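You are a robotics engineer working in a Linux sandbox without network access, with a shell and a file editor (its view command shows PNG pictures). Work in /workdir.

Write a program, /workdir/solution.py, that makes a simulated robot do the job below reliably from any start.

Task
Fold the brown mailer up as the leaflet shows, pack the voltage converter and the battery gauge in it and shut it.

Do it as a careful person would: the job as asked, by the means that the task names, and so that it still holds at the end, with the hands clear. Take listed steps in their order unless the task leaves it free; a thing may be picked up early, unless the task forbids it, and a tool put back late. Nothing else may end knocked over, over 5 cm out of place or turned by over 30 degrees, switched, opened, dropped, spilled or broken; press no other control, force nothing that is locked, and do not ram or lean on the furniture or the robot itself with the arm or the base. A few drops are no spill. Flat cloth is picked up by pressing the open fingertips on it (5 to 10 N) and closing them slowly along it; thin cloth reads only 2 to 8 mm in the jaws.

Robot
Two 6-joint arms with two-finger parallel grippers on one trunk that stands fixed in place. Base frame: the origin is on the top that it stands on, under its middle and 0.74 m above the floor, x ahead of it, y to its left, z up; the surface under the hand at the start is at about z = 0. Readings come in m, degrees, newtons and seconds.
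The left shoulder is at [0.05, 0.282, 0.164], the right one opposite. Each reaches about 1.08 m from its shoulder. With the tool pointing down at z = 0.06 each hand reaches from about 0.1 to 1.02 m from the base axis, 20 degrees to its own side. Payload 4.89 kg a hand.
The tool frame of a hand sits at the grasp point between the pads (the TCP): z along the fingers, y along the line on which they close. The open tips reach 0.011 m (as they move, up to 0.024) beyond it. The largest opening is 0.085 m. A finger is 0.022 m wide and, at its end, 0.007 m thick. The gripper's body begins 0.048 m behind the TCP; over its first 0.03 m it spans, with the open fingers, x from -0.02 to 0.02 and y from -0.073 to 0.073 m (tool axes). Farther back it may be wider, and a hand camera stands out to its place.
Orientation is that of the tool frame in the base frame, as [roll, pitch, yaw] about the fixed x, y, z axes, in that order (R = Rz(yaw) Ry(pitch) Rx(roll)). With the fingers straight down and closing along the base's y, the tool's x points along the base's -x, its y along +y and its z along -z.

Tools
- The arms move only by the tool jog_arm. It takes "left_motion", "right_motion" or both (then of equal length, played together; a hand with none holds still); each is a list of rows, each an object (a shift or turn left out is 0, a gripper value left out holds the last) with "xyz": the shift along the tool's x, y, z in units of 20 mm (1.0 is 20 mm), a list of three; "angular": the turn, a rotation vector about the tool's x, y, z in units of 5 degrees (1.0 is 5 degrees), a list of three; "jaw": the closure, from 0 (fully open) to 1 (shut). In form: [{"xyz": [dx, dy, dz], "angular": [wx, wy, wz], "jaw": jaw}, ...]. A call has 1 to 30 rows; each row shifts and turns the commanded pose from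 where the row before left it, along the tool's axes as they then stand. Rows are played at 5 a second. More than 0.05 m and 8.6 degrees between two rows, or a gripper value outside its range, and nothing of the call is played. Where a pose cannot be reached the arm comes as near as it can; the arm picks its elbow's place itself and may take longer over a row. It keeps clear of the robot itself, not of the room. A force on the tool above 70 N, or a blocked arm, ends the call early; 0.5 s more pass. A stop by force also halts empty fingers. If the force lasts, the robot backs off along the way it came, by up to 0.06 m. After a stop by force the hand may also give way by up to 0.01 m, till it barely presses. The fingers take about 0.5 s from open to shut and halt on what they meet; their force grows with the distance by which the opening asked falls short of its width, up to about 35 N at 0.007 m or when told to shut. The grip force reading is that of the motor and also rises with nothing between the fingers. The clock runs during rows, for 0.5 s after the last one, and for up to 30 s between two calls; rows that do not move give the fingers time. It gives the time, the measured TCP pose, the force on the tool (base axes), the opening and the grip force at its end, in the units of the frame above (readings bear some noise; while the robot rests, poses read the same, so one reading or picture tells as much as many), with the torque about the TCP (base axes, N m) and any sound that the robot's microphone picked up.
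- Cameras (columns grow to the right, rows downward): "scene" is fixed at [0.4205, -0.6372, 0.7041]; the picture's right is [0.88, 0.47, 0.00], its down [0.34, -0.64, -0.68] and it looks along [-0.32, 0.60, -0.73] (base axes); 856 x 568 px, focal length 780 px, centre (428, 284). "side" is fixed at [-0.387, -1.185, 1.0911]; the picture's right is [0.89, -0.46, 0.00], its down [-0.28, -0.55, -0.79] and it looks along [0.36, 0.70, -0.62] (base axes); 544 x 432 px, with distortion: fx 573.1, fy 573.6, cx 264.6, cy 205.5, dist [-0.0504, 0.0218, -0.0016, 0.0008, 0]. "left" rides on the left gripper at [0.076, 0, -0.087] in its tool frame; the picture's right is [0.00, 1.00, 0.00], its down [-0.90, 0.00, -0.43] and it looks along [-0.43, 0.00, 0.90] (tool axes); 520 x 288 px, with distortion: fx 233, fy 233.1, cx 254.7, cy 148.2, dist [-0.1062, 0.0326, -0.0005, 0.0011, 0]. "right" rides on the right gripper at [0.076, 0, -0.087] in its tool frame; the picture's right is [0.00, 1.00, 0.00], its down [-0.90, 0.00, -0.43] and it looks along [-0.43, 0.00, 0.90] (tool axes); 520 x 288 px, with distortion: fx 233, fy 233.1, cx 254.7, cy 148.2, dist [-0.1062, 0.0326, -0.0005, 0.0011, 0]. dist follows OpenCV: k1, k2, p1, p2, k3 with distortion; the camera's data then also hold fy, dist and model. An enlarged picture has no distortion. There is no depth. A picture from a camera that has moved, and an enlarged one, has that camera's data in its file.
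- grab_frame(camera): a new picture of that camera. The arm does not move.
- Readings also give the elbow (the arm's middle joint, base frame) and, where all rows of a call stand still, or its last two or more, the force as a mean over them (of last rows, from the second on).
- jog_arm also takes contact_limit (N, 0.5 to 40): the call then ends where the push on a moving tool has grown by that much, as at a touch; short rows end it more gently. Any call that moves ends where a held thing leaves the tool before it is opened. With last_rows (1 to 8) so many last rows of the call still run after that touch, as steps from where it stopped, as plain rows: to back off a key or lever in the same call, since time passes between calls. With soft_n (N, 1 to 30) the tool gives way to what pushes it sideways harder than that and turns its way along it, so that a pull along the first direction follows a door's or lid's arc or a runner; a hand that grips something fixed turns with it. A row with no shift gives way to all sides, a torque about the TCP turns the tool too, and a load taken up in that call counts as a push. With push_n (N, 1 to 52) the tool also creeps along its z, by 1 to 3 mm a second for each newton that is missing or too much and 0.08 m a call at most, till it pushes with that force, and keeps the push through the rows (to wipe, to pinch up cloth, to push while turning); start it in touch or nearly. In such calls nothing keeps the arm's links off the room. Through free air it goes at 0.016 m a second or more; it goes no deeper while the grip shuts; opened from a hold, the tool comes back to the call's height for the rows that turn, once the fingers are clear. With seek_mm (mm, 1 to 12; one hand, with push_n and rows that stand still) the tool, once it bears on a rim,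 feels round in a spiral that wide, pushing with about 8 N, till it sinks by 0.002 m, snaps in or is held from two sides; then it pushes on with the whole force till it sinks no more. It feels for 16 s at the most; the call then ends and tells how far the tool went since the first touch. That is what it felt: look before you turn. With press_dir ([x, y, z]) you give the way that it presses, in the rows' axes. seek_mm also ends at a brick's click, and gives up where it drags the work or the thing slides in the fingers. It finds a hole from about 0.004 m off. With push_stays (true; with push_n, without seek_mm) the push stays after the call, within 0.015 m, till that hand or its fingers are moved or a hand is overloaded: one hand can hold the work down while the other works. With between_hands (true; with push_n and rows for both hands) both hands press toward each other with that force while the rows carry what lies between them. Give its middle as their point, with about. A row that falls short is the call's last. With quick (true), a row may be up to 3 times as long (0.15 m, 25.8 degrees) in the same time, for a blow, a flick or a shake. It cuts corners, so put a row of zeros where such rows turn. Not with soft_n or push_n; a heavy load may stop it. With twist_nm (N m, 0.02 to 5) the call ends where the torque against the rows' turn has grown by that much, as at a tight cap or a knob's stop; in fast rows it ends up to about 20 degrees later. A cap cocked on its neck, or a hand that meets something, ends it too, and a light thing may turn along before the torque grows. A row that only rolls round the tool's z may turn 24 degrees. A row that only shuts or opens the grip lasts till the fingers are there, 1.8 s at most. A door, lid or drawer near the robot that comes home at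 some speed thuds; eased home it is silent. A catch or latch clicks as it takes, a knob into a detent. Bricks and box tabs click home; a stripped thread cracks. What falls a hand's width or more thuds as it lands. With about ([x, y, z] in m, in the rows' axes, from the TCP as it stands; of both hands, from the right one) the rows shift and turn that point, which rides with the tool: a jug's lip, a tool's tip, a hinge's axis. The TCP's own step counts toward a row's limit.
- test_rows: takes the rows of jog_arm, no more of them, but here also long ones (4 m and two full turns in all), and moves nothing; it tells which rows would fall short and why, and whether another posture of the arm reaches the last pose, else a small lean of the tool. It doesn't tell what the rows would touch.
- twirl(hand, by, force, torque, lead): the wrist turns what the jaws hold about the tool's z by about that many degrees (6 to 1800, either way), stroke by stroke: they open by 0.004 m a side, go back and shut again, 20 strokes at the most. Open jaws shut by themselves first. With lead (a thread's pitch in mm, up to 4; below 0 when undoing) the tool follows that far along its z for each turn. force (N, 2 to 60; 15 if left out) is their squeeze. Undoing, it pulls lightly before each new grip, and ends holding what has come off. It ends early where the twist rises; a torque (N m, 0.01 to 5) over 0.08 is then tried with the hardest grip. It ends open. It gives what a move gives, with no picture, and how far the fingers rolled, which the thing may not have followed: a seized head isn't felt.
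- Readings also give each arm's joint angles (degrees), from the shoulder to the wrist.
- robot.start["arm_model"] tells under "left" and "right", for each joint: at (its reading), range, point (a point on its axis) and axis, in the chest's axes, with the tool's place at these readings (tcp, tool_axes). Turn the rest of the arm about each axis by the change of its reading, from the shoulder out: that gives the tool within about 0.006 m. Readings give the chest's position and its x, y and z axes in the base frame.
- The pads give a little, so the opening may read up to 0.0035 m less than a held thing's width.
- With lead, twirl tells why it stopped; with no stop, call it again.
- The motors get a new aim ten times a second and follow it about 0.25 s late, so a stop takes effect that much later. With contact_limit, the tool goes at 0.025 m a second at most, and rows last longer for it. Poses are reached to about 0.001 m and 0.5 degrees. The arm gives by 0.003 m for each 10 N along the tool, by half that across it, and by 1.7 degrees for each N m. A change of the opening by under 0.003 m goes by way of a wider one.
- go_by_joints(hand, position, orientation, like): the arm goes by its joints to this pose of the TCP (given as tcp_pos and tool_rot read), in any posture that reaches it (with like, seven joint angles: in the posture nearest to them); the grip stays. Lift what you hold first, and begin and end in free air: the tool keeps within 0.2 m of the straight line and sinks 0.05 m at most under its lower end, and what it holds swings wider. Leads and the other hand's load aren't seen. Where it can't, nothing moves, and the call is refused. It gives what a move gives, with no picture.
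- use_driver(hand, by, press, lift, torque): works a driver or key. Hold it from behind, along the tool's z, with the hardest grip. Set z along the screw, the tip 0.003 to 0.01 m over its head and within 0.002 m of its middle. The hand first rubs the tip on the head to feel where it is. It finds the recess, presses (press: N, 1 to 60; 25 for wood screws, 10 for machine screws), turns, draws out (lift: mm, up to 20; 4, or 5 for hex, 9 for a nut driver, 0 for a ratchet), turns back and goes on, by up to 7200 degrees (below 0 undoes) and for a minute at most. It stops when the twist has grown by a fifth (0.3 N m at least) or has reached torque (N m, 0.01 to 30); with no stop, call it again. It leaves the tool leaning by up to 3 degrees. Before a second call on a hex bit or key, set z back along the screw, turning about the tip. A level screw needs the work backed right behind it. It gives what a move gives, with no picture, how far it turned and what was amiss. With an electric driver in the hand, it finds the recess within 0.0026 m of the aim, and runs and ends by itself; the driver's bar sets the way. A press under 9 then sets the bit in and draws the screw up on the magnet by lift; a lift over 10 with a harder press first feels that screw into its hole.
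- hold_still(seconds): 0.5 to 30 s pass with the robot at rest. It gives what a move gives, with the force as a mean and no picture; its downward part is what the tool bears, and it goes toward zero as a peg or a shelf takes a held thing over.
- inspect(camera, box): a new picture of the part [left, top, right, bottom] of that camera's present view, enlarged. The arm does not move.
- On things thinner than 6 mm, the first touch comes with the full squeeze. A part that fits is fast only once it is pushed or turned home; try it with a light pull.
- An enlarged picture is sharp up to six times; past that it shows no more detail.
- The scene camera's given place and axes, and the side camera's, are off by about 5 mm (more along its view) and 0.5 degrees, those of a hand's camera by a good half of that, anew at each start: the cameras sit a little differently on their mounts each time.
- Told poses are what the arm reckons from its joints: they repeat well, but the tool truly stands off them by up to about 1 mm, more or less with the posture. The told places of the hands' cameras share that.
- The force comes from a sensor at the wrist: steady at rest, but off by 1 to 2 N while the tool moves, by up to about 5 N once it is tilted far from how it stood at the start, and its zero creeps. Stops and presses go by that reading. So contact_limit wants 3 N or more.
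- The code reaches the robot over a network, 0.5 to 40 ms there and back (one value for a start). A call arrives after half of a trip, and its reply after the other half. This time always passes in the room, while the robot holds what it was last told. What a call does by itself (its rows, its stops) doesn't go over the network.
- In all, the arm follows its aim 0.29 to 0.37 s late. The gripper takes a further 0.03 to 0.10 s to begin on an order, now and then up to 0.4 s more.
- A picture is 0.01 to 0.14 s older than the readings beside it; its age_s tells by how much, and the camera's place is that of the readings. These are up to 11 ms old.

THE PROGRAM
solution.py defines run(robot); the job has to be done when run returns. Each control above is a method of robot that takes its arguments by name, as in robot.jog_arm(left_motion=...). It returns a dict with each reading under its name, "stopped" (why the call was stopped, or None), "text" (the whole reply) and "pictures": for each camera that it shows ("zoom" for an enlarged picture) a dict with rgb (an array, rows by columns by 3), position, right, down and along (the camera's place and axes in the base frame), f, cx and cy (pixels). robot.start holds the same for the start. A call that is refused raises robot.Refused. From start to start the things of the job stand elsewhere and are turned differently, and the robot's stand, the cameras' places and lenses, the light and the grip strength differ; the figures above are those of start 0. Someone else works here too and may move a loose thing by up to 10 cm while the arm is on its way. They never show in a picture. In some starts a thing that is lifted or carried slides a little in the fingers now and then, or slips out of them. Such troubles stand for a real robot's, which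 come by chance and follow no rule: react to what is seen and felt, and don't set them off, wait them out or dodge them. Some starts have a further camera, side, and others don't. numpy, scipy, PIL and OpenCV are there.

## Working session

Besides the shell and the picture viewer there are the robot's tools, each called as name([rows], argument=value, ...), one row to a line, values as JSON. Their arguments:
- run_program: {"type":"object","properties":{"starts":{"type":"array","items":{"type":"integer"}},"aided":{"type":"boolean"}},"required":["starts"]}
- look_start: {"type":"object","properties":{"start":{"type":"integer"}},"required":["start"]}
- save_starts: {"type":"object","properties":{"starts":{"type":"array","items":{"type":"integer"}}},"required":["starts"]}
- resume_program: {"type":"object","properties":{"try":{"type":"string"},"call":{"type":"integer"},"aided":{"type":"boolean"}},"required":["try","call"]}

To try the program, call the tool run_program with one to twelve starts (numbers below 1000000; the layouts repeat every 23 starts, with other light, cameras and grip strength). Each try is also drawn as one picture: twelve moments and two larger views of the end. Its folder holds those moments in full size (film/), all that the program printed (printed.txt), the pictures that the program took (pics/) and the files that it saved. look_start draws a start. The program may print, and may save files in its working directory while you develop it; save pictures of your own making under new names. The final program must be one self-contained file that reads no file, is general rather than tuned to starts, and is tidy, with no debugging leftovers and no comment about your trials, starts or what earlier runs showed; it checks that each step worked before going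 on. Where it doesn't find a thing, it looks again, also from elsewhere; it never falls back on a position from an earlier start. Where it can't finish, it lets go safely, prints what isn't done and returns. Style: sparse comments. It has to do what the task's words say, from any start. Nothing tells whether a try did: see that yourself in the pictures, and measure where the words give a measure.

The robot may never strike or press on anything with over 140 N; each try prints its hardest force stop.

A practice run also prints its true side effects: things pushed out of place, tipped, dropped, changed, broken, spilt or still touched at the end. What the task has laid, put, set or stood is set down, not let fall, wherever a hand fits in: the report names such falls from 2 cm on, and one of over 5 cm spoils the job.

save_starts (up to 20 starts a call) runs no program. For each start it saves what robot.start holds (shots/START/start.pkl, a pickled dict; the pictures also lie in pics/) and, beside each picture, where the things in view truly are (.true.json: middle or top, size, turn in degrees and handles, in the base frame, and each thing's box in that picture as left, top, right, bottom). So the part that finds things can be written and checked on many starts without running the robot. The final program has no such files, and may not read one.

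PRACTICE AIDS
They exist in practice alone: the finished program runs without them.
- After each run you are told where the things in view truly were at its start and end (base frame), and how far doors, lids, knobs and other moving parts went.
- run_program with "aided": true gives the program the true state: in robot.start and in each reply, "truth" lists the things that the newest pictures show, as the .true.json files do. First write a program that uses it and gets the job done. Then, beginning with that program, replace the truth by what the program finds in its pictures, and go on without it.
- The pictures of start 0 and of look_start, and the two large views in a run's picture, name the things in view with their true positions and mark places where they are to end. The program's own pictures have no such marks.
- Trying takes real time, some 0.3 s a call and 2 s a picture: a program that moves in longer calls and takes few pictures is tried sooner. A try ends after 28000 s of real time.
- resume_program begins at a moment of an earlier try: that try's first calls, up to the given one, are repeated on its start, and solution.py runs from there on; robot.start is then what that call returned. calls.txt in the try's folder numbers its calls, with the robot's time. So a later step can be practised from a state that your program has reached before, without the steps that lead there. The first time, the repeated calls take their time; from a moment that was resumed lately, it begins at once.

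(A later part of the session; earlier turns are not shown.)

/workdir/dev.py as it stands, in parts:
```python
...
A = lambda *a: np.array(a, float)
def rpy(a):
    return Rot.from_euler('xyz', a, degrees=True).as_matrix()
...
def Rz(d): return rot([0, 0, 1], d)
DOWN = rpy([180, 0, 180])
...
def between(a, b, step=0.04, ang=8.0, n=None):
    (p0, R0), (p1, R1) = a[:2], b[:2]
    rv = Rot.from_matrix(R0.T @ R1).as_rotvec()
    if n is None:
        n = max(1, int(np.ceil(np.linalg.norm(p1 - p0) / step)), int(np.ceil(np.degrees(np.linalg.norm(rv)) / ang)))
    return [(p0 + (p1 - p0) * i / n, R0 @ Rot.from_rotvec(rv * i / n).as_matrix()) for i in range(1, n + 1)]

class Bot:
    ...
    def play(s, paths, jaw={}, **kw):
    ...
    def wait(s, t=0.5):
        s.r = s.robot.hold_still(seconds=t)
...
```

```bash
cd /workdir; cat solution.py | tail -60; cat base.py; cat geo.py; cat lay.py; cat ortho.py; cat mont.py; ls runs; ls shots/1 shots/1/pics
```

```text
        print(tag, 't=%.1f' % s.r['time'], *[f"{h[0]}: p{s.pose(h)[0]} e{(s.pose(h)[0]-s.cmd[h][0])*1000} F{s.force(h)} o{s.r[h+'_opening']}" for h in hs])
    def look(s, cam='scene', box=None):
        r = s.robot.grab_frame(camera=cam) if box is None else s.robot.inspect(camera=cam, box=box)
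        s.truth = r.get('truth', s.truth)
        return list(r['pictures'].values())[0]
    def thing(s, name):
        return next((t for t in s.truth if t['name'] == name), None)
    def frame(s):
        m = s.thing('brown mailer')
        return Frame(A(*m['centre'][:2], 0), m['yaw'])
    def angles(s, tag=''):
        m = s.thing('brown mailer')
        print(tag, m['centre'], m['yaw'], m['tilt'], {''.join(w[0] for w in t['name'][13:].split()) + ('' if 'top' not in t['name'] else ''): t['now'] for t in s.truth if 'now' in t and 'mailer' in t['name']})

class Frame:
    def __init__(s, c, yaw): s.c, s.yaw, s.R = np.array(c, float), yaw, Rz(yaw)
    def p(s, u, v, z): return s.c + s.R @ A(u, v, z)
    def d(s, u, v, z): return s.R @ A(u, v, z)
    def inv(s, p): return s.R.T @ (p - s.c)

def tool(z, y):
    z = np.array(z, float); z /= np.linalg.norm(z)
    y = np.array(y, float); y = y - z * (y @ z); y /= np.linalg.norm(y)
    return np.column_stack([np.cross(y, z), y, z])
def at(point, R, local):
    return (point - R @ np.array(local, float), R)
def ang(b, names=None, cam='right'):
    if cam: b.look(cam)
    d = {''.join(w[0] for w in t['name'][13:].split()): t['now'] for t in b.truth if 'now' in t and 'mailer' in t['name']}
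    m = b.thing('brown mailer')
    return ({n: d.get(n) for n in names} if names else {k: v for k, v in d.items() if abs(v) > 1}), m['centre'], m['yaw'], m['tilt']
def run(robot):
    b = Bot(robot); b.look()
    F = b.frame()
    R0 = Rz(F.yaw - 90) @ DOWN
    loc = A(0.011, 0, 0.024)
    u = -0.03
    def pol(r, a, tilt=0):
        a = np.radians(a)
        return at(F.p(u, -0.0515 - r * np.cos(a), 0.0015 + r * np.sin(a)), rot(F.d(1,0,0), tilt) @ R0, loc)
    def rep(tag):
        print(tag, F.R.T @ b.force('right'), ang(b, ['fw', 'lfe']))
    def arc(a0, a1, n=14):
        b.play({'right': [pol(0.052, a, 20 + a / 3.6) for a in np.linspace(a0, a1, n)[1:]]}); rep(a1)
    b.go('right', pol(0.052, 50, 34))
    arc(50, 124)
    for a in (126, 128, 130, 132, 134): arc(a - 2, a, 2)
    b.wait(15); rep('held'); arc(134, 50)
    arc(50, 134); arc(134, 136, 2); arc(136, 138, 2); b.wait(15); rep('held'); arc(138, 50)
    b.go('right', pol(0.2, 60, 20))
    # drag tests
    p, R = b.cmd['left']
    b.go('left', (p + A(0,0,0.03), R)); b.look(); F = b.frame()
    R = Rz(F.yaw - 180) @ DOWN
    R = Rz(F.yaw - 90) @ DOWN
    b.go('left', (F.p(0, 0.02, 0.05), R), (F.p(0, 0.02, 0.014), R), step=0.01)
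    for dz, sgn in ((0.001, 1), (0.003, -1), (0.008, 1)):
        p = b.cmd['left'][0].copy(); p[2] = 0.014 - dz
        b.go('left', (p, R)); print(ang(b, cam='left'))
        b.go('left', (p + sgn * A(0.03, 0, 0), Rz(-10 * sgn) @ R), step=0.005); b.show(dz, ['left']); print(ang(b, cam='left'))
import numpy as np
import cv2
from scipy.spatial.transform import Rotation as Rot


def rpy(a):
    return Rot.from_euler('xyz', a, degrees=True).as_matrix()


def pose(r, h):
    return np.array(r[h + '_tcp_pos'], float), rpy(r[h + '_tool_rot'])


def rows_to(p0, R0, p1, R1, step=0.04, ang=8.0, n=None, jaw=None):
    rv = Rot.from_matrix(R0.T @ R1).as_rotvec()
    if n is None:
        n = max(1, int(np.ceil(np.linalg.norm(p1 - p0) / step)), int(np.ceil(np.degrees(np.linalg.norm(rv)) / ang)))
    rows = []
    for i in range(n):
        R = R0 @ Rot.from_rotvec(rv * i / n).as_matrix()
        row = {'xyz': list(R.T @ (p1 - p0) / n / 0.02), 'angular': list(np.degrees(rv) / n / 5)}
        if jaw is not None:
            row['jaw'] = jaw
        rows.append(row)
    return rows


def save(name, pic):
    cv2.imwrite(name + '.png', pic['rgb'][..., ::-1])
import json,glob,numpy as np,collections
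acc=collections.defaultdict(list)
for s in range(23):
    for f in glob.glob(f'shots/{s}/pics/*.true.json'):
        t=json.load(open(f))['things']
        m=[x for x in t if x['name']=='brown mailer'][0]
        c=np.array(m['centre'][:2]);a=np.radians(m['yaw'])
        R=np.array([[np.cos(a),np.sin(a)],[-np.sin(a),np.cos(a)]])
        for x in t:
            if 'pivot' in x:
                acc[x['name']].append(np.r_[R@(np.array(x['centre'][:2])-c),R@(np.array(x['pivot'][:2])-c),R@np.array(x['axis'][:2]),R@(np.array(x.get('handles',[[np.nan]*3])[0][:2])-c),x['shut_open']])
            elif 'inside' in x['name']: acc['inside'].append(R@(np.array(x['top'][:2])-c))
np.set_printoptions(precision=4,suppress=True,linewidth=150)
for k,v in sorted(acc.items()): print(k,len(v),np.mean(v,0))
import pickle,numpy as np,cv2,json
S=300
def proj(pic,P):
    d=P-pic['position'];z=d@pic['along'];x=d@pic['right']/z;y=d@pic['down']/z
    if 'dist' in pic:
        k1,k2,p1,p2,k3=pic['dist'];r=x*x+y*y;g=1+k1*r+k2*r*r
        x,y=x*g,y*g
    return x*pic['f']+pic['cx'],y*pic.get('fy',pic['f'])+pic['cy']
tiles=[]
for s in range(23):
    d=pickle.load(open(f'shots/{s}/start.pkl','rb'))
    Y,X=np.meshgrid(np.arange(0.55,-0.55,-1/S),np.arange(0.55,-0.35,-1/S))
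    P=np.dstack([X,Y,X*0])
    pic=d['pictures']['scene']
    x,y=proj(pic,P)
    im=cv2.remap(pic['rgb'],x.astype('f4'),y.astype('f4'),cv2.INTER_LINEAR)[...,::-1].copy()
    q=lambda x,y:(int((0.55-y)*S),int((0.55-x)*S))
    for x in (0,0.1,0.2,0.3,0.4): cv2.line(im,q(x,0.55),q(x,0.5),(0,0,255));cv2.line(im,q(x,-0.55),q(x,-0.5),(0,0,255));cv2.line(im,q(x,0.01),q(x,-0.01),(0,0,255))
    t=json.load(open(f'shots/{s}/pics/000_scene.true.json'))['things']
    m=t[0];c=np.array(m['centre'][:2]);a=np.radians(m['yaw']);ex=np.array([np.cos(a),np.sin(a)]);ey=np.array([-ex[1],ex[0]])
    h=[(0,-.11),(.131,-.11),(.131,-.052),(.212,-.048),(.212,.048),(.131,.052),(.131,.11),(.08,.11),(.127,.155),(.127,.187),(.072,.21),(.072,.263),(0,.263)]
    pl=h+[(-u,v) for u,v in h[::-1]]
    cv2.polylines(im,[np.array([q(*(c+u*ex+v*ey)) for u,v in pl])],True,(0,255,0))
    for b in [(0.06,0.42),(0.06,-0.42)]: cv2.circle(im,q(*b),int(0.075*S),(255,255,0))
    cv2.circle(im,q(0,0),int(0.04*S),(255,255,0))
    for o in t:
        if o['name'] in('voltage converter','battery gauge'): cv2.circle(im,q(*o['centre'][:2]),int(0.035*S),(255,0,255))
    cv2.putText(im,str(s),(5,20),0,0.7,(255,255,255),2)
    tiles.append(im)
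tiles+= [tiles[0]*0]*2
cv2.imwrite('v.png',np.vstack([np.hstack(tiles[i*5:i*5+5]) for i in range(5)]))
import pickle,numpy as np,cv2
out=pickle.load(open('runs/004_start0/z.pkl','rb'))
c=np.array([0.148,0.132]);a=np.radians(-64.2)
ex=np.array([np.cos(a),np.sin(a)]);ey=np.array([-ex[1],ex[0]])
S=2500
U,V=np.meshgrid(np.arange(-0.23,0.23,1/S),np.arange(0.28,-0.13,-1/S))
P=np.dstack([c[0]+U*ex[0]+V*ey[0],c[1]+U*ex[1]+V*ey[1],U*0+0.003])
acc=np.zeros(U.shape+(3,));w=np.zeros(U.shape)
for pic in out[1:10]:
    d=P-pic['position']
    z=d@pic['along'];x=d@pic['right']/z*pic['f']+pic['cx'];y=d@pic['down']/z*pic['f']+pic['cy']
    H,W=pic['rgb'].shape[:2]
    im=cv2.remap(pic['rgb'],x.astype('f4'),y.astype('f4'),cv2.INTER_LINEAR)
    m=np.clip(np.minimum(np.minimum(x,W-1-x),np.minimum(y,H-1-y)),0,30)
    acc+=im*m[...,None];w+=m
im=np.clip(acc/(w[...,None]+1e-9)*1.5,0,255).astype('u1').copy()
for u in np.arange(-0.2,0.21,0.05):
    for v in np.arange(-0.1,0.27,0.05):
        q=(int((u+0.23)*S),int((0.28-v)*S));cv2.drawMarker(im,q,(0,0,255),0,8)
cv2.imwrite('v.png',im[...,::-1])
cv2.imwrite('v2.png',out[0]['rgb'][...,::-1])
import sys
from PIL import Image
def mont(files,out,cols=2,scale=1,rot=0):
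    ims=[Image.open(f).convert('RGB') for f in files]
    if rot: ims=[i.rotate(rot) for i in ims]
    ims=[i.resize((int(i.width*scale),int(i.height*scale)),Image.LANCZOS) for i in ims]
    w=max(i.width for i in ims);h=max(i.height for i in ims)
    W=Image.new('RGB',(w*cols,h*((len(ims)+cols-1)//cols)))
    for k,i in enumerate(ims): W.paste(i,((k%cols)*w,(k//cols)*h))
    W.save(out)
if __name__=='__main__':
    mont(sys.argv[5:],sys.argv[1],int(sys.argv[2]),float(sys.argv[3]),int(sys.argv[4]))
003_start0
004_start0
005_start2
006_start17
007_start1
008_start1
009_start1
010_start1
011_start1
012_start1
013_start1
014_start1
015_start1
shots/1:
pics
start.pkl

shots/1/pics:
000_left.json
000_left.png
000_left.true.json
000_right.json
000_right.png
000_right.true.json
000_scene.json
000_scene.png
000_scene.true.json
000_side.json
000_side.png
000_side.true.json
```

View /workdir/start0/pics/000_scene.png

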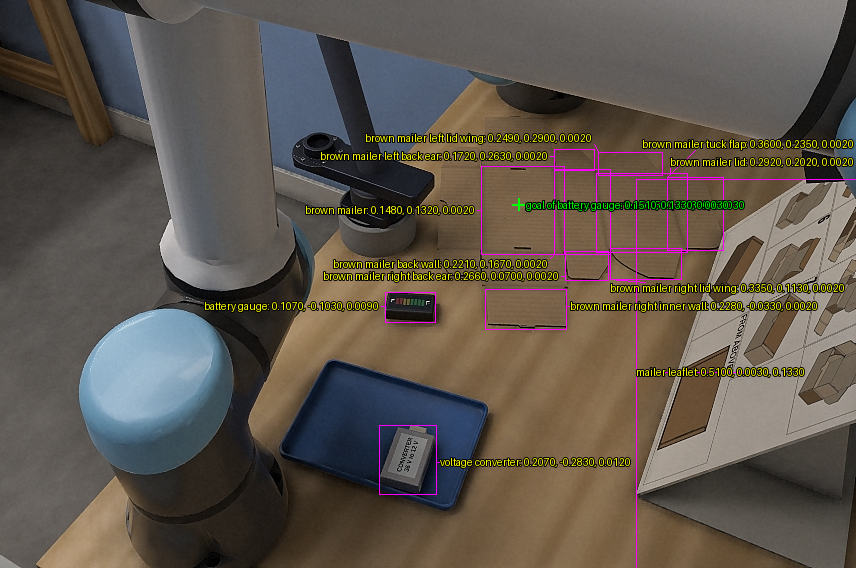

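```bash
cd /workdir; python3 lay.py; python3 -c "
import pickle
d=pickle.load(open('shots/1/start.pkl','rb'))
print(d.keys())
import json
print(json.dumps(d['arm_model'])[:3000])
print(open('shots/1/pics/000_scene.true.json').read()[:3000])
"
```

```text
dict_keys(['stopped', 'text', 'time', 'left_tcp_pos', 'left_tool_rot', 'left_force', 'left_torque', 'left_opening', 'left_gripper_force', 'left_joint angles', 'left_elbow', 'right_tcp_pos', 'right_tool_rot', 'right_force', 'right_torque', 'right_opening', 'right_gripper_force', 'right_joint angles', 'right_elbow', 'chest position', 'chest axes', 'pictures', 'arm_model'])
{"left": {"at": [6.33, -3.31, 0.0, 95.05, 91.72, 90.01, 6.31], "range": [[-170.0, 170.0], [-95.0, 112.0], [0.0, 0.0], [2.0, 164.0], [-66.0, 273.0], [-170.0, 170.0], [-175.0, 175.0]], "point": [[0.06, 0.42, 0.0], [0.0448, 0.2828, 0.0], [0.0448, 0.2828, 0.0], [0.0348, 0.4158, 0.4243], [0.4243, 0.3725, 0.4124], [0.4103, 0.2463, 0.4124], [0.5096, 0.2353, 0.3124]], "axis": [[0.0, 0.0, -1.0], [0.1103, 0.9939, 0.0], [0.0, 0.0, 0.0], [0.1103, 0.9939, 0.0], [-0.1103, -0.9939, 0.0], [0.9939, -0.1103, -0.0002], [0.0002, -0.0003, 1.0]], "slides": [false, false, false, false, false, false, false], "tcp": [0.5096, 0.2353, 0.1704], "tool_axes": [[-1.0, 0.0004, 0.0002], [0.0004, 1.0, 0.0003], [-0.0002, 0.0003, -1.0]]}, "right": {"at": [9.76, 13.65, 0.0, 85.83, 99.51, 90.0, 9.79], "range": [[-170.0, 170.0], [-95.0, 112.0], [0.0, 0.0], [2.0, 164.0], [-66.0, 273.0], [-170.0, 170.0], [-175.0, 175.0]], "point": [[0.06, -0.42, 0.0], [0.0366, -0.284, 0.0], [0.0366, -0.284, 0.0], [0.1576, -0.3961, 0.413], [0.5387, -0.3306, 0.3485], [0.5172, -0.2054, 0.3485], [0.6158, -0.1885, 0.2486]], "axis": [[0.0, 0.0, 1.0], [-0.1694, 0.9855, 0.0], [0.0, 0.0, 0.0], [-0.1694, 0.9855, 0.0], [0.1694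, -0.9855, 0.0], [-0.9855, -0.1694, -0.0008], [0.0007, 0.0001, -1.0]], "slides": [false, false, false, false, false, false, false], "tcp": [0.6159, -0.1885, 0.1066], "tool_axes": [[-1.0, 0.0006, -0.0007], [0.0006, 1.0, 0.0001], [0.0007, 0.0001, -1.0]]}}
{"time_s": 0.0, "things": [{"name": "brown mailer", "centre": [0.217, -0.124, 0.002], "size": [0.176, 0.103, 0.003], "yaw": 110.0, "tilt": 0, "foot_top_z": [0.0, 0.003], "box": [320, 177, 465, 268]}, {"name": "voltage converter", "centre": [0.095, 0.209, 0.012], "size": [0.068, 0.04, 0.016], "yaw": -68.0, "tilt": 0, "foot_top_z": [0.004, 0.021], "box": [586, 318, 651, 371]}, {"name": "brown mailer inside", "top": [0.214, -0.125, 0.003], "size": [0.132, 0.076], "yaw": 110.0}, {"name": "battery gauge", "centre": [0.33, 0.281, 0.009], "size": [0.058, 0.032, 0.017], "yaw": 140.0, "tilt": 0, "foot_top_z": [0.0, 0.017], "box": [440, 454, 503, 499]}, {"name": "brown mailer left front ear", "centre": [0.328, -0.198, 0.002], "handles": [[0.33, -0.215, 0.002]], "moves": "turns", "axis": [-0.94, -0.33, 0.0], "pivot": [0.323, -0.176, 0.002], "now": -0.0, "shut_open": [90.0, 0.0], "box": [277, 198, 320, 230]}, {"name": "brown mailer front wall", "centre": [0.293, -0.097, 0.002], "moves": "turns", "axis": [0.33, -0.94, 0.0], "pivot": [0.266, -0.106, 0.002], "now": 0.0, "shut_open": [90.0, 0.0], "box": [289, 210, 411, 291]}, {"name": "brown mailer left inner wall", "centre": [0.279, -0.296, 0.002], "handles": [[0.286, -0.316, 0.002]], "moves": "turns", "axis": [-0.94, -0.33, 0.0], "pivot": [0.269, -0.269, 0.002], "now": -0.0, "shut_open": [90.0, 0.0], "box": [267, 147, 340, 190]}, {"name": "brown mailer left wall top", "centre": [0.268, -0.266, 0.002], "moves": "turns", "axis": [-0.94, -0.33, 0.0], "pivot": [0.267, -0.262, 0.002], "now":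 -0.0, "shut_open": [90.0, 0.0], "box": [291, 160, 343, 191]}]}
```

View /workdir/v.png

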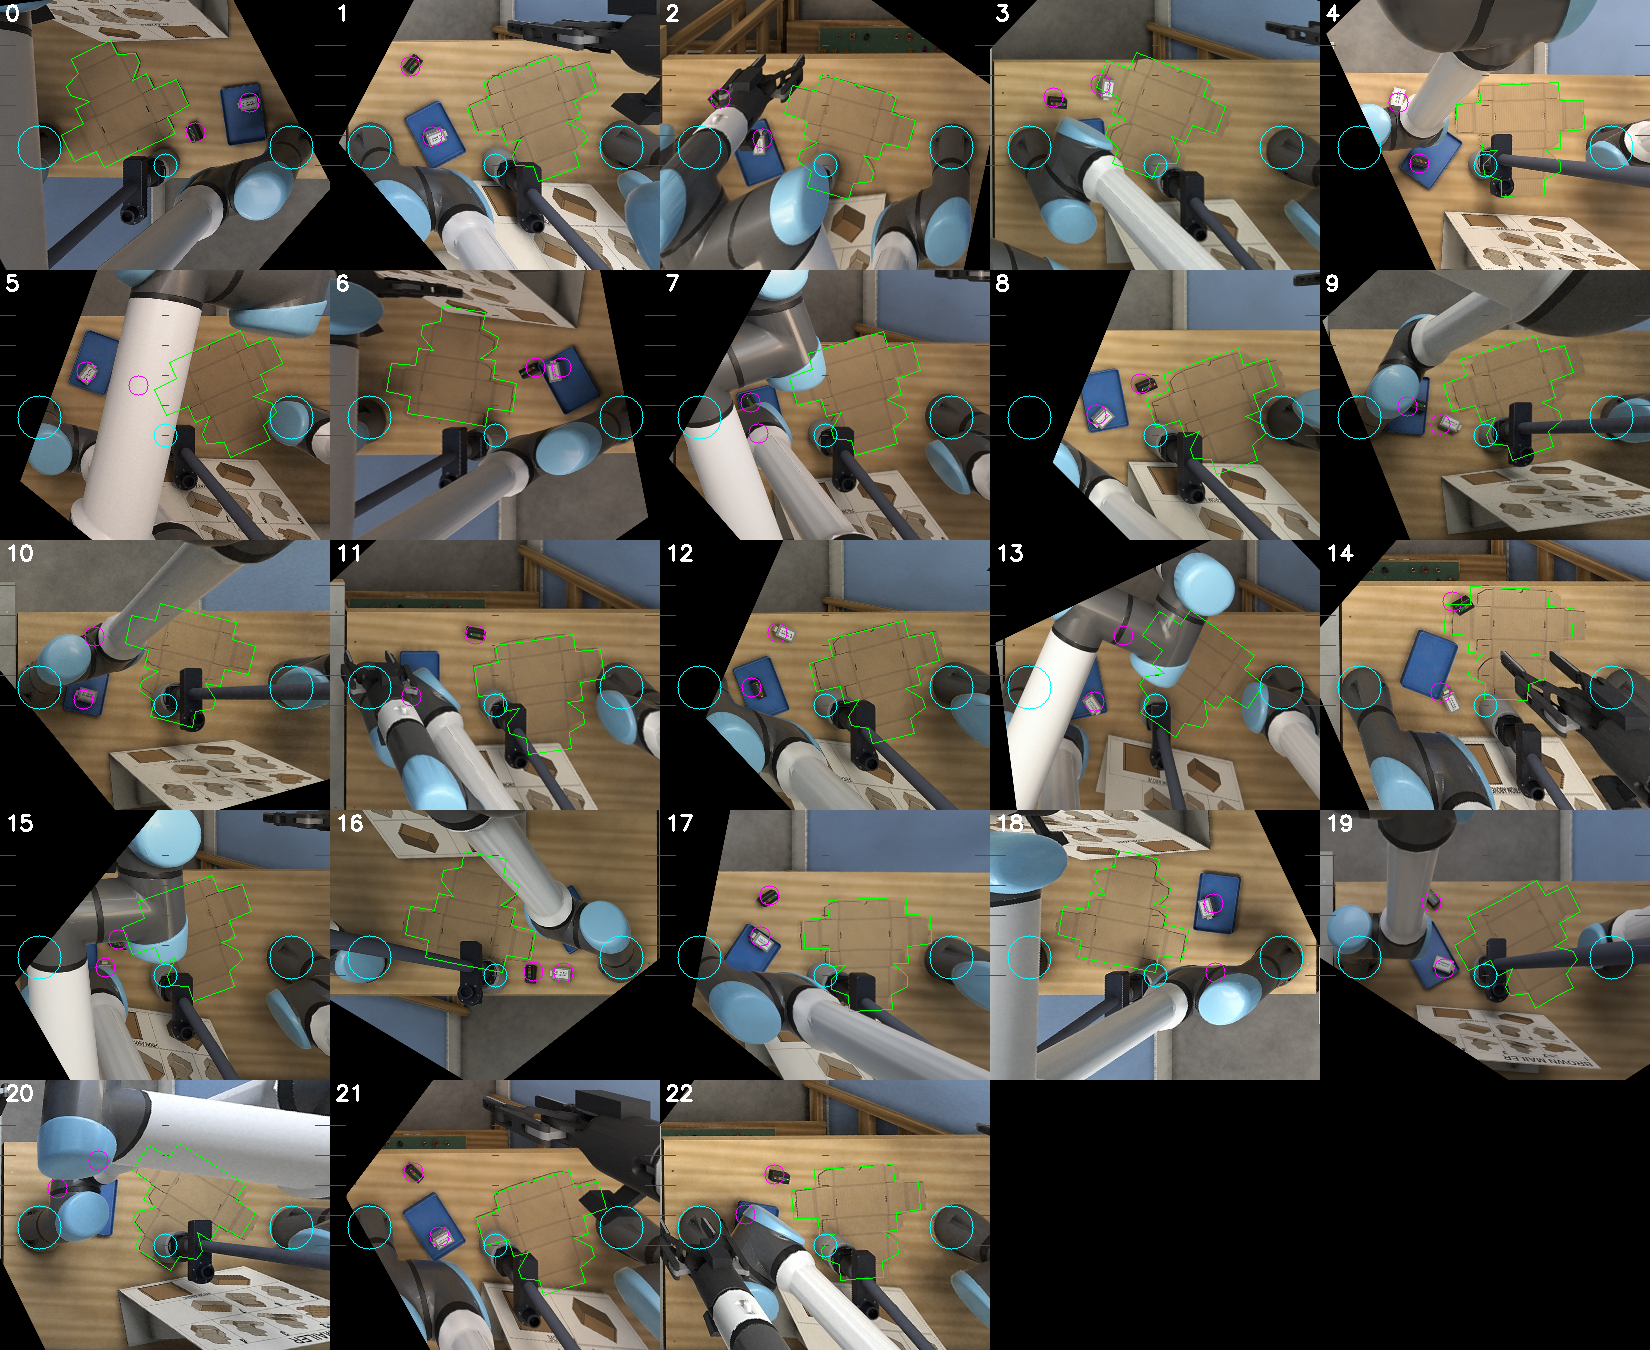

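```bash
cd /workdir; ls shots/*/pics/000_side.png | tr '\n' ' '; python3 mont.py v.png 2 1.4 0 shots/0/pics/000_side.png shots/1/pics/000_side.png shots/17/pics/000_side.png shots/18/pics/000_side.png 2>&1 | tail -1
```

```text
shots/0/pics/000_side.png shots/1/pics/000_side.png shots/10/pics/000_side.png shots/11/pics/000_side.png shots/12/pics/000_side.png shots/13/pics/000_side.png shots/14/pics/000_side.png shots/15/pics/000_side.png shots/16/pics/000_side.png shots/17/pics/000_side.png shots/18/pics/000_side.png shots/19/pics/000_side.png shots/2/pics/000_side.png shots/20/pics/000_side.png shots/21/pics/000_side.png shots/22/pics/000_side.png shots/3/pics/000_side.png shots/4/pics/000_side.png shots/5/pics/000_side.png shots/6/pics/000_side.png shots/7/pics/000_side.png shots/8/pics/000_side.png shots/9/pics/000_side.png 
```

View /workdir/v.png

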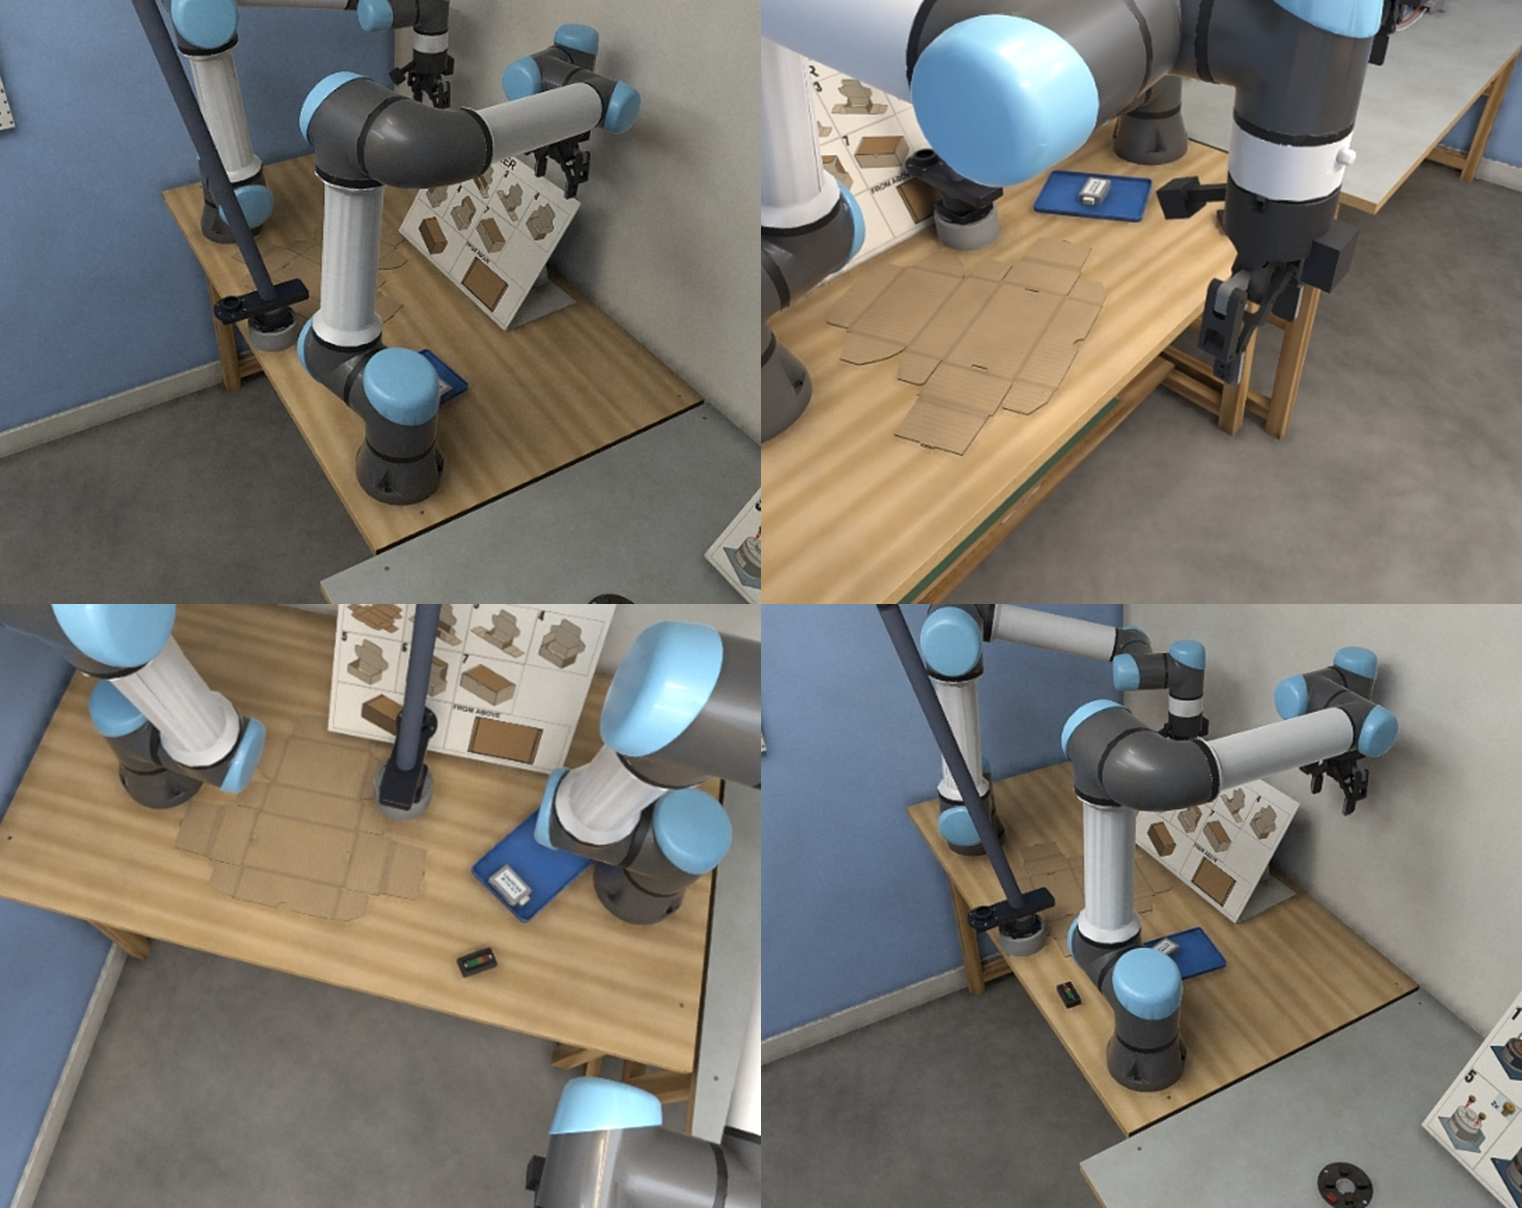

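```bash
cd /workdir; cat > kin.py <<'EOF'
import numpy as np
from scipy.spatial.transform import Rotation as Rot
SIDE = {'left': 1, 'right': -1}
UP = np.array([0, 0, 1.0])

def chain(a, b, r, n):
    return np.column_stack([np.linspace(a, b, n), np.full(n, r)])

def hand_balls(jaw):
    w = 0.0425 * (1 - jaw); tip = 0.011 + 0.0132 * (1 - (1 - jaw) ** 2)
    rows = []
    for s in (1, -1):
        rows += [(x, s * (w + 0.004), tip - 0.006, 0.006) for x in (-0.005, 0.005)]
        rows += [(0, s * (w + 0.004), tip - 0.018, 0.011), (0, s * (w + 0.009), tip - 0.034, 0.013),
                 (0, s * (0.016 + 0.85 * w), tip - 0.05, 0.015), (0, s * (0.03 + 0.6 * w), -0.042, 0.017),
                 (0, s * (0.045 + 0.24 * w), -0.062, 0.019), (0, s * 0.02, -0.068, 0.022), (0, s * 0.025, -0.09, 0.022)]
    rows += [(0, 0, z, 0.04) for z in (-0.125, -0.15, -0.18, -0.21)] + [(0, 0, -0.242, 0.045), (0, 0, -0.265, 0.04)]
    rows += [(-0.04, 0, -0.094, 0.02), (-0.04, 0, -0.112, 0.02), (0.082, 0, -0.098, 0.026), (0.05, 0, -0.115, 0.014)]
    return np.array(rows)

def arm(hand, p, R):
    s = SIDE[hand]; B = np.array([0.06, 0.42 * s, 0.164])
    W = p - 0.242 * R[:, 2]; d = W - B; rho = np.hypot(d[0], d[1])
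    if rho < 0.14: return None
    phi = np.arctan2(d[1], d[0]) + s * np.arcsin(0.134 / rho)
    e = np.array([np.cos(phi), np.sin(phi), 0]); n = s * np.array([e[1], -e[0], 0])
    a = s * np.cross(n, R[:, 2]); q5 = np.degrees(np.arccos(np.clip(n @ R[:, 2], -1, 1)))
    a /= np.linalg.norm(a)
    P5 = W - 0.1 * a
    x, z = (P5 - B) @ e, P5[2] - B[2]; D = np.hypot(x, z)
    c = (D * D - 0.425 ** 2 - 0.392 ** 2) / (2 * 0.425 * 0.392)
    if abs(c) > 1: return None
    q3 = np.arccos(c)
    q1 = np.arctan2(x, z) - np.arctan2(0.392 * np.sin(q3), 0.425 + 0.392 * np.cos(q3))
    E = B + 0.425 * (np.sin(q1) * e + np.cos(q1) * UP)
    P4 = P5 - 0.127 * n
    q6 = np.degrees(np.arctan2(s * (R[:, 1] @ a), -R[:, 0] @ a))
    q4 = np.degrees(q1 + q3 + np.arctan2(a[2], a @ e))
    balls = np.vstack([chain(B - 0.1 * UP, B + 0.02 * UP, 0.065, 3), chain(B + 0.06 * n, B + 0.158 * n, 0.06, 3),
                       chain(B + 0.138 * n, E + 0.138 * n, 0.052, 9), chain(E + 0.15 * n, E + 0.02 * n, 0.057, 4),
                       chain(E + 0.007 * n, P4, 0.041, 10), chain(P4 - 0.02 * n, P5, 0.042, 5), chain(P5 - 0.02 * a, W, 0.042, 4)])
    return dict(q=np.array([-s * np.degrees(phi), np.degrees(q1), np.degrees(q3), q4, q5, q6]), balls=balls, elbow=E)

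def body(hand, p, R, jaw=1):
    a = arm(hand, p, R)
    h = hand_balls(jaw); h[:, :3] = p + h[:, :3] @ R.T
    return a, h
EOF
cat > t.py <<'EOF'
import pickle,cv2
from kin import *
from dev import rpy
from lay import proj
EOF
sed -i 's/^tiles=\[\]/if __name__!="__main__": raise SystemExit\ntiles=[]/' lay.py 2>/dev/null
cat > t.py <<'EOF'
import pickle,cv2
from kin import *
from dev import rpy
def proj(pic,P):
    d=P-pic['position'];z=d@pic['along'];x=d@pic['right']/z;y=d@pic['down']/z
    if 'dist' in pic:
        k1,k2,p1,p2,k3=pic['dist'];r=x*x+y*y;g=1+k1*r+k2*r*r
        x,y=x*g,y*g
    return x*pic['f']+pic['cx'],y*pic.get('fy',pic['f'])+pic['cy'],z
ims=[]
for s in (0,1,17,10):
    d=pickle.load(open(f'shots/{s}/start.pkl','rb'))
    pic=d['pictures']['side']; im=cv2.resize(pic['rgb'][...,::-1],None,fx=1.4,fy=1.4).copy()
    allb=[chain([0,0,0.03],[0,0,0.9],0.003,30)]
    for h in SIDE:
        a,hb=body(h,np.array(d[h+'_tcp_pos']),rpy(d[h+'_tool_rot']),0)
        print(a['q'].round(1),d[h+'_joint angles'])
        allb+=[a['balls'],hb]
    B=np.vstack(allb);x,y,z=proj(pic,B[:,:3])
    for xi,yi,zi,r in zip(x,y,z,B[:,3]):
        if zi>0.1: cv2.circle(im,(int(xi*1.4),int(yi*1.4)),int(1.4*r*pic['f']/zi),(0,255,0))
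    ims.append(im)
cv2.imwrite('v.png',np.vstack([np.hstack(ims[:2]),np.hstack(ims[2:])]))
EOF
python3 t.py
```

```text
[  4.2  -4.7 104.6  99.9  90.   -4.2] [4.2, -4.7, 0.0, 104.6, 99.9, 90.0, 4.2]
[ 14.1   5.   91.7  96.6  89.9 -14.1] [14.2, 5.0, 0.0, 91.7, 96.7, 89.9, 14.1]
[ 6.3 -3.3 95.1 91.8 90.  -6.3] [6.3, -3.3, 0.0, 95.0, 91.7, 90.0, 6.3]
[ 9.7 13.7 85.8 99.5 90.  -9.7] [9.8, 13.6, 0.0, 85.8, 99.5, 90.0, 9.8]
[ 3.2 13.5 85.2 98.7 90.  -3.1] [3.1, 13.5, 0.0, 85.2, 98.7, 90.0, 3.1]
[-7.3 12.5 79.8 92.4 90.1  7.3] [-7.3, 12.5, 0.0, 79.7, 92.4, 90.1, -7.3]
[-15.8   4.3  94.3  98.6  90.   15.9] [-15.8, 4.3, 0.0, 94.3, 98.5, 90.0, -15.9]
[ 20.5  12.1  86.1  98.3  89.9 -20.6] [20.6, 12.1, 0.0, 86.1, 98.3, 89.9, 20.6]
```

View /workdir/v.png

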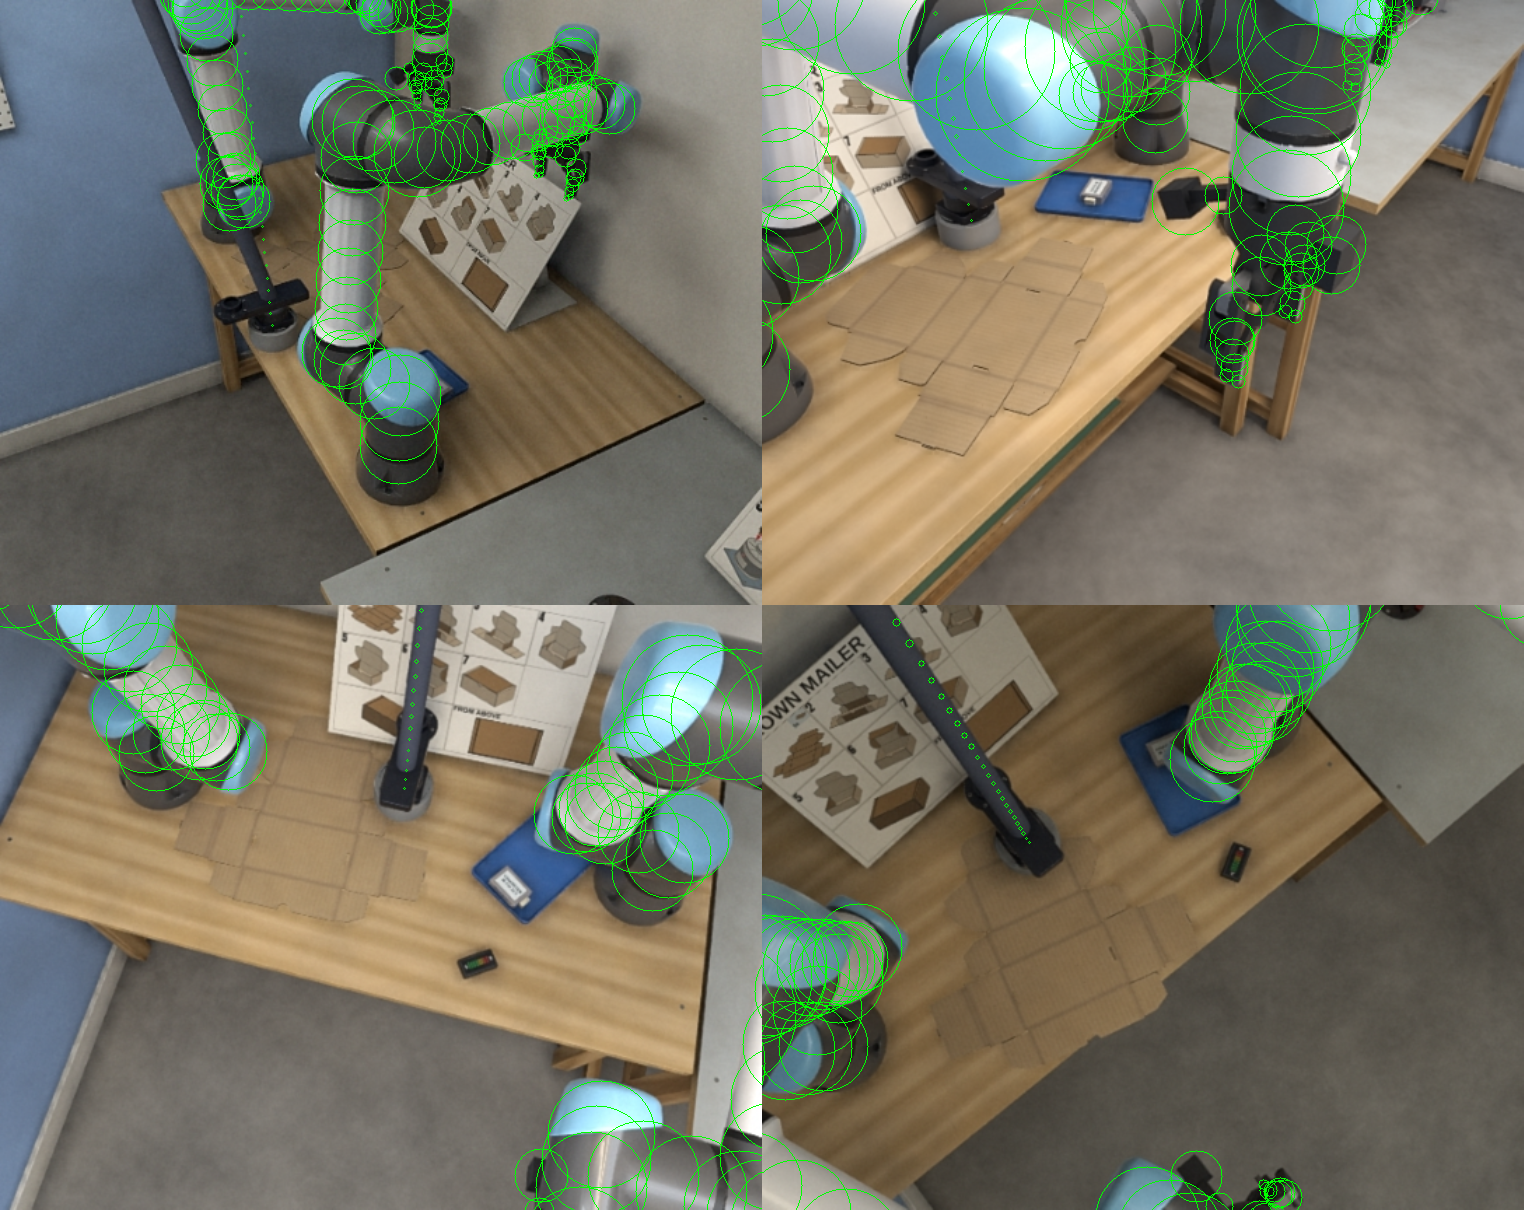

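```bash
cd /workdir; sed -i 's/q6 = np.degrees(np.arctan2(s \* (R/q6 = np.degrees(np.arctan2(-s * (R/' kin.py; cat dev.py > solution.py; cat >> solution.py <<'EOF'

def run(robot):
    b = Bot(robot)
    t0 = time.time()
    b.play({'right': between(b.cmd['right'], (A(.3, -.15, .2), DOWN)), 'left': between(b.cmd['left'], (A(.4, .4, .3), DOWN))}, {'right': 1})
    def test(h, path):
        p, R = b.cmd[h]; rows = []
        for q in path:
            rows.append({'xyz': (R.T @ (q[0] - p) / 0.02).tolist(), 'angular': (np.degrees(Rot.from_matrix(R.T @ q[1]).as_rotvec()) / 5).tolist()}); p, R = q
        r = robot.test_rows(**{h + '_motion': rows})
        return r
    for yaw in (0, 90):
        R = Rz(yaw) @ DOWN
        for y in (-.06, -.1, -.14, -.18, -.22):
            r = test('right', [(A(x, y, .025), R) for x in np.arange(.3, -.11, -.02)])
            print(yaw, y, r['text'][:330])
    print(r.keys(), time.time() - t0, time.time())
    b.wait(20); print(time.time())
EOF
```

```text
(no output)
```

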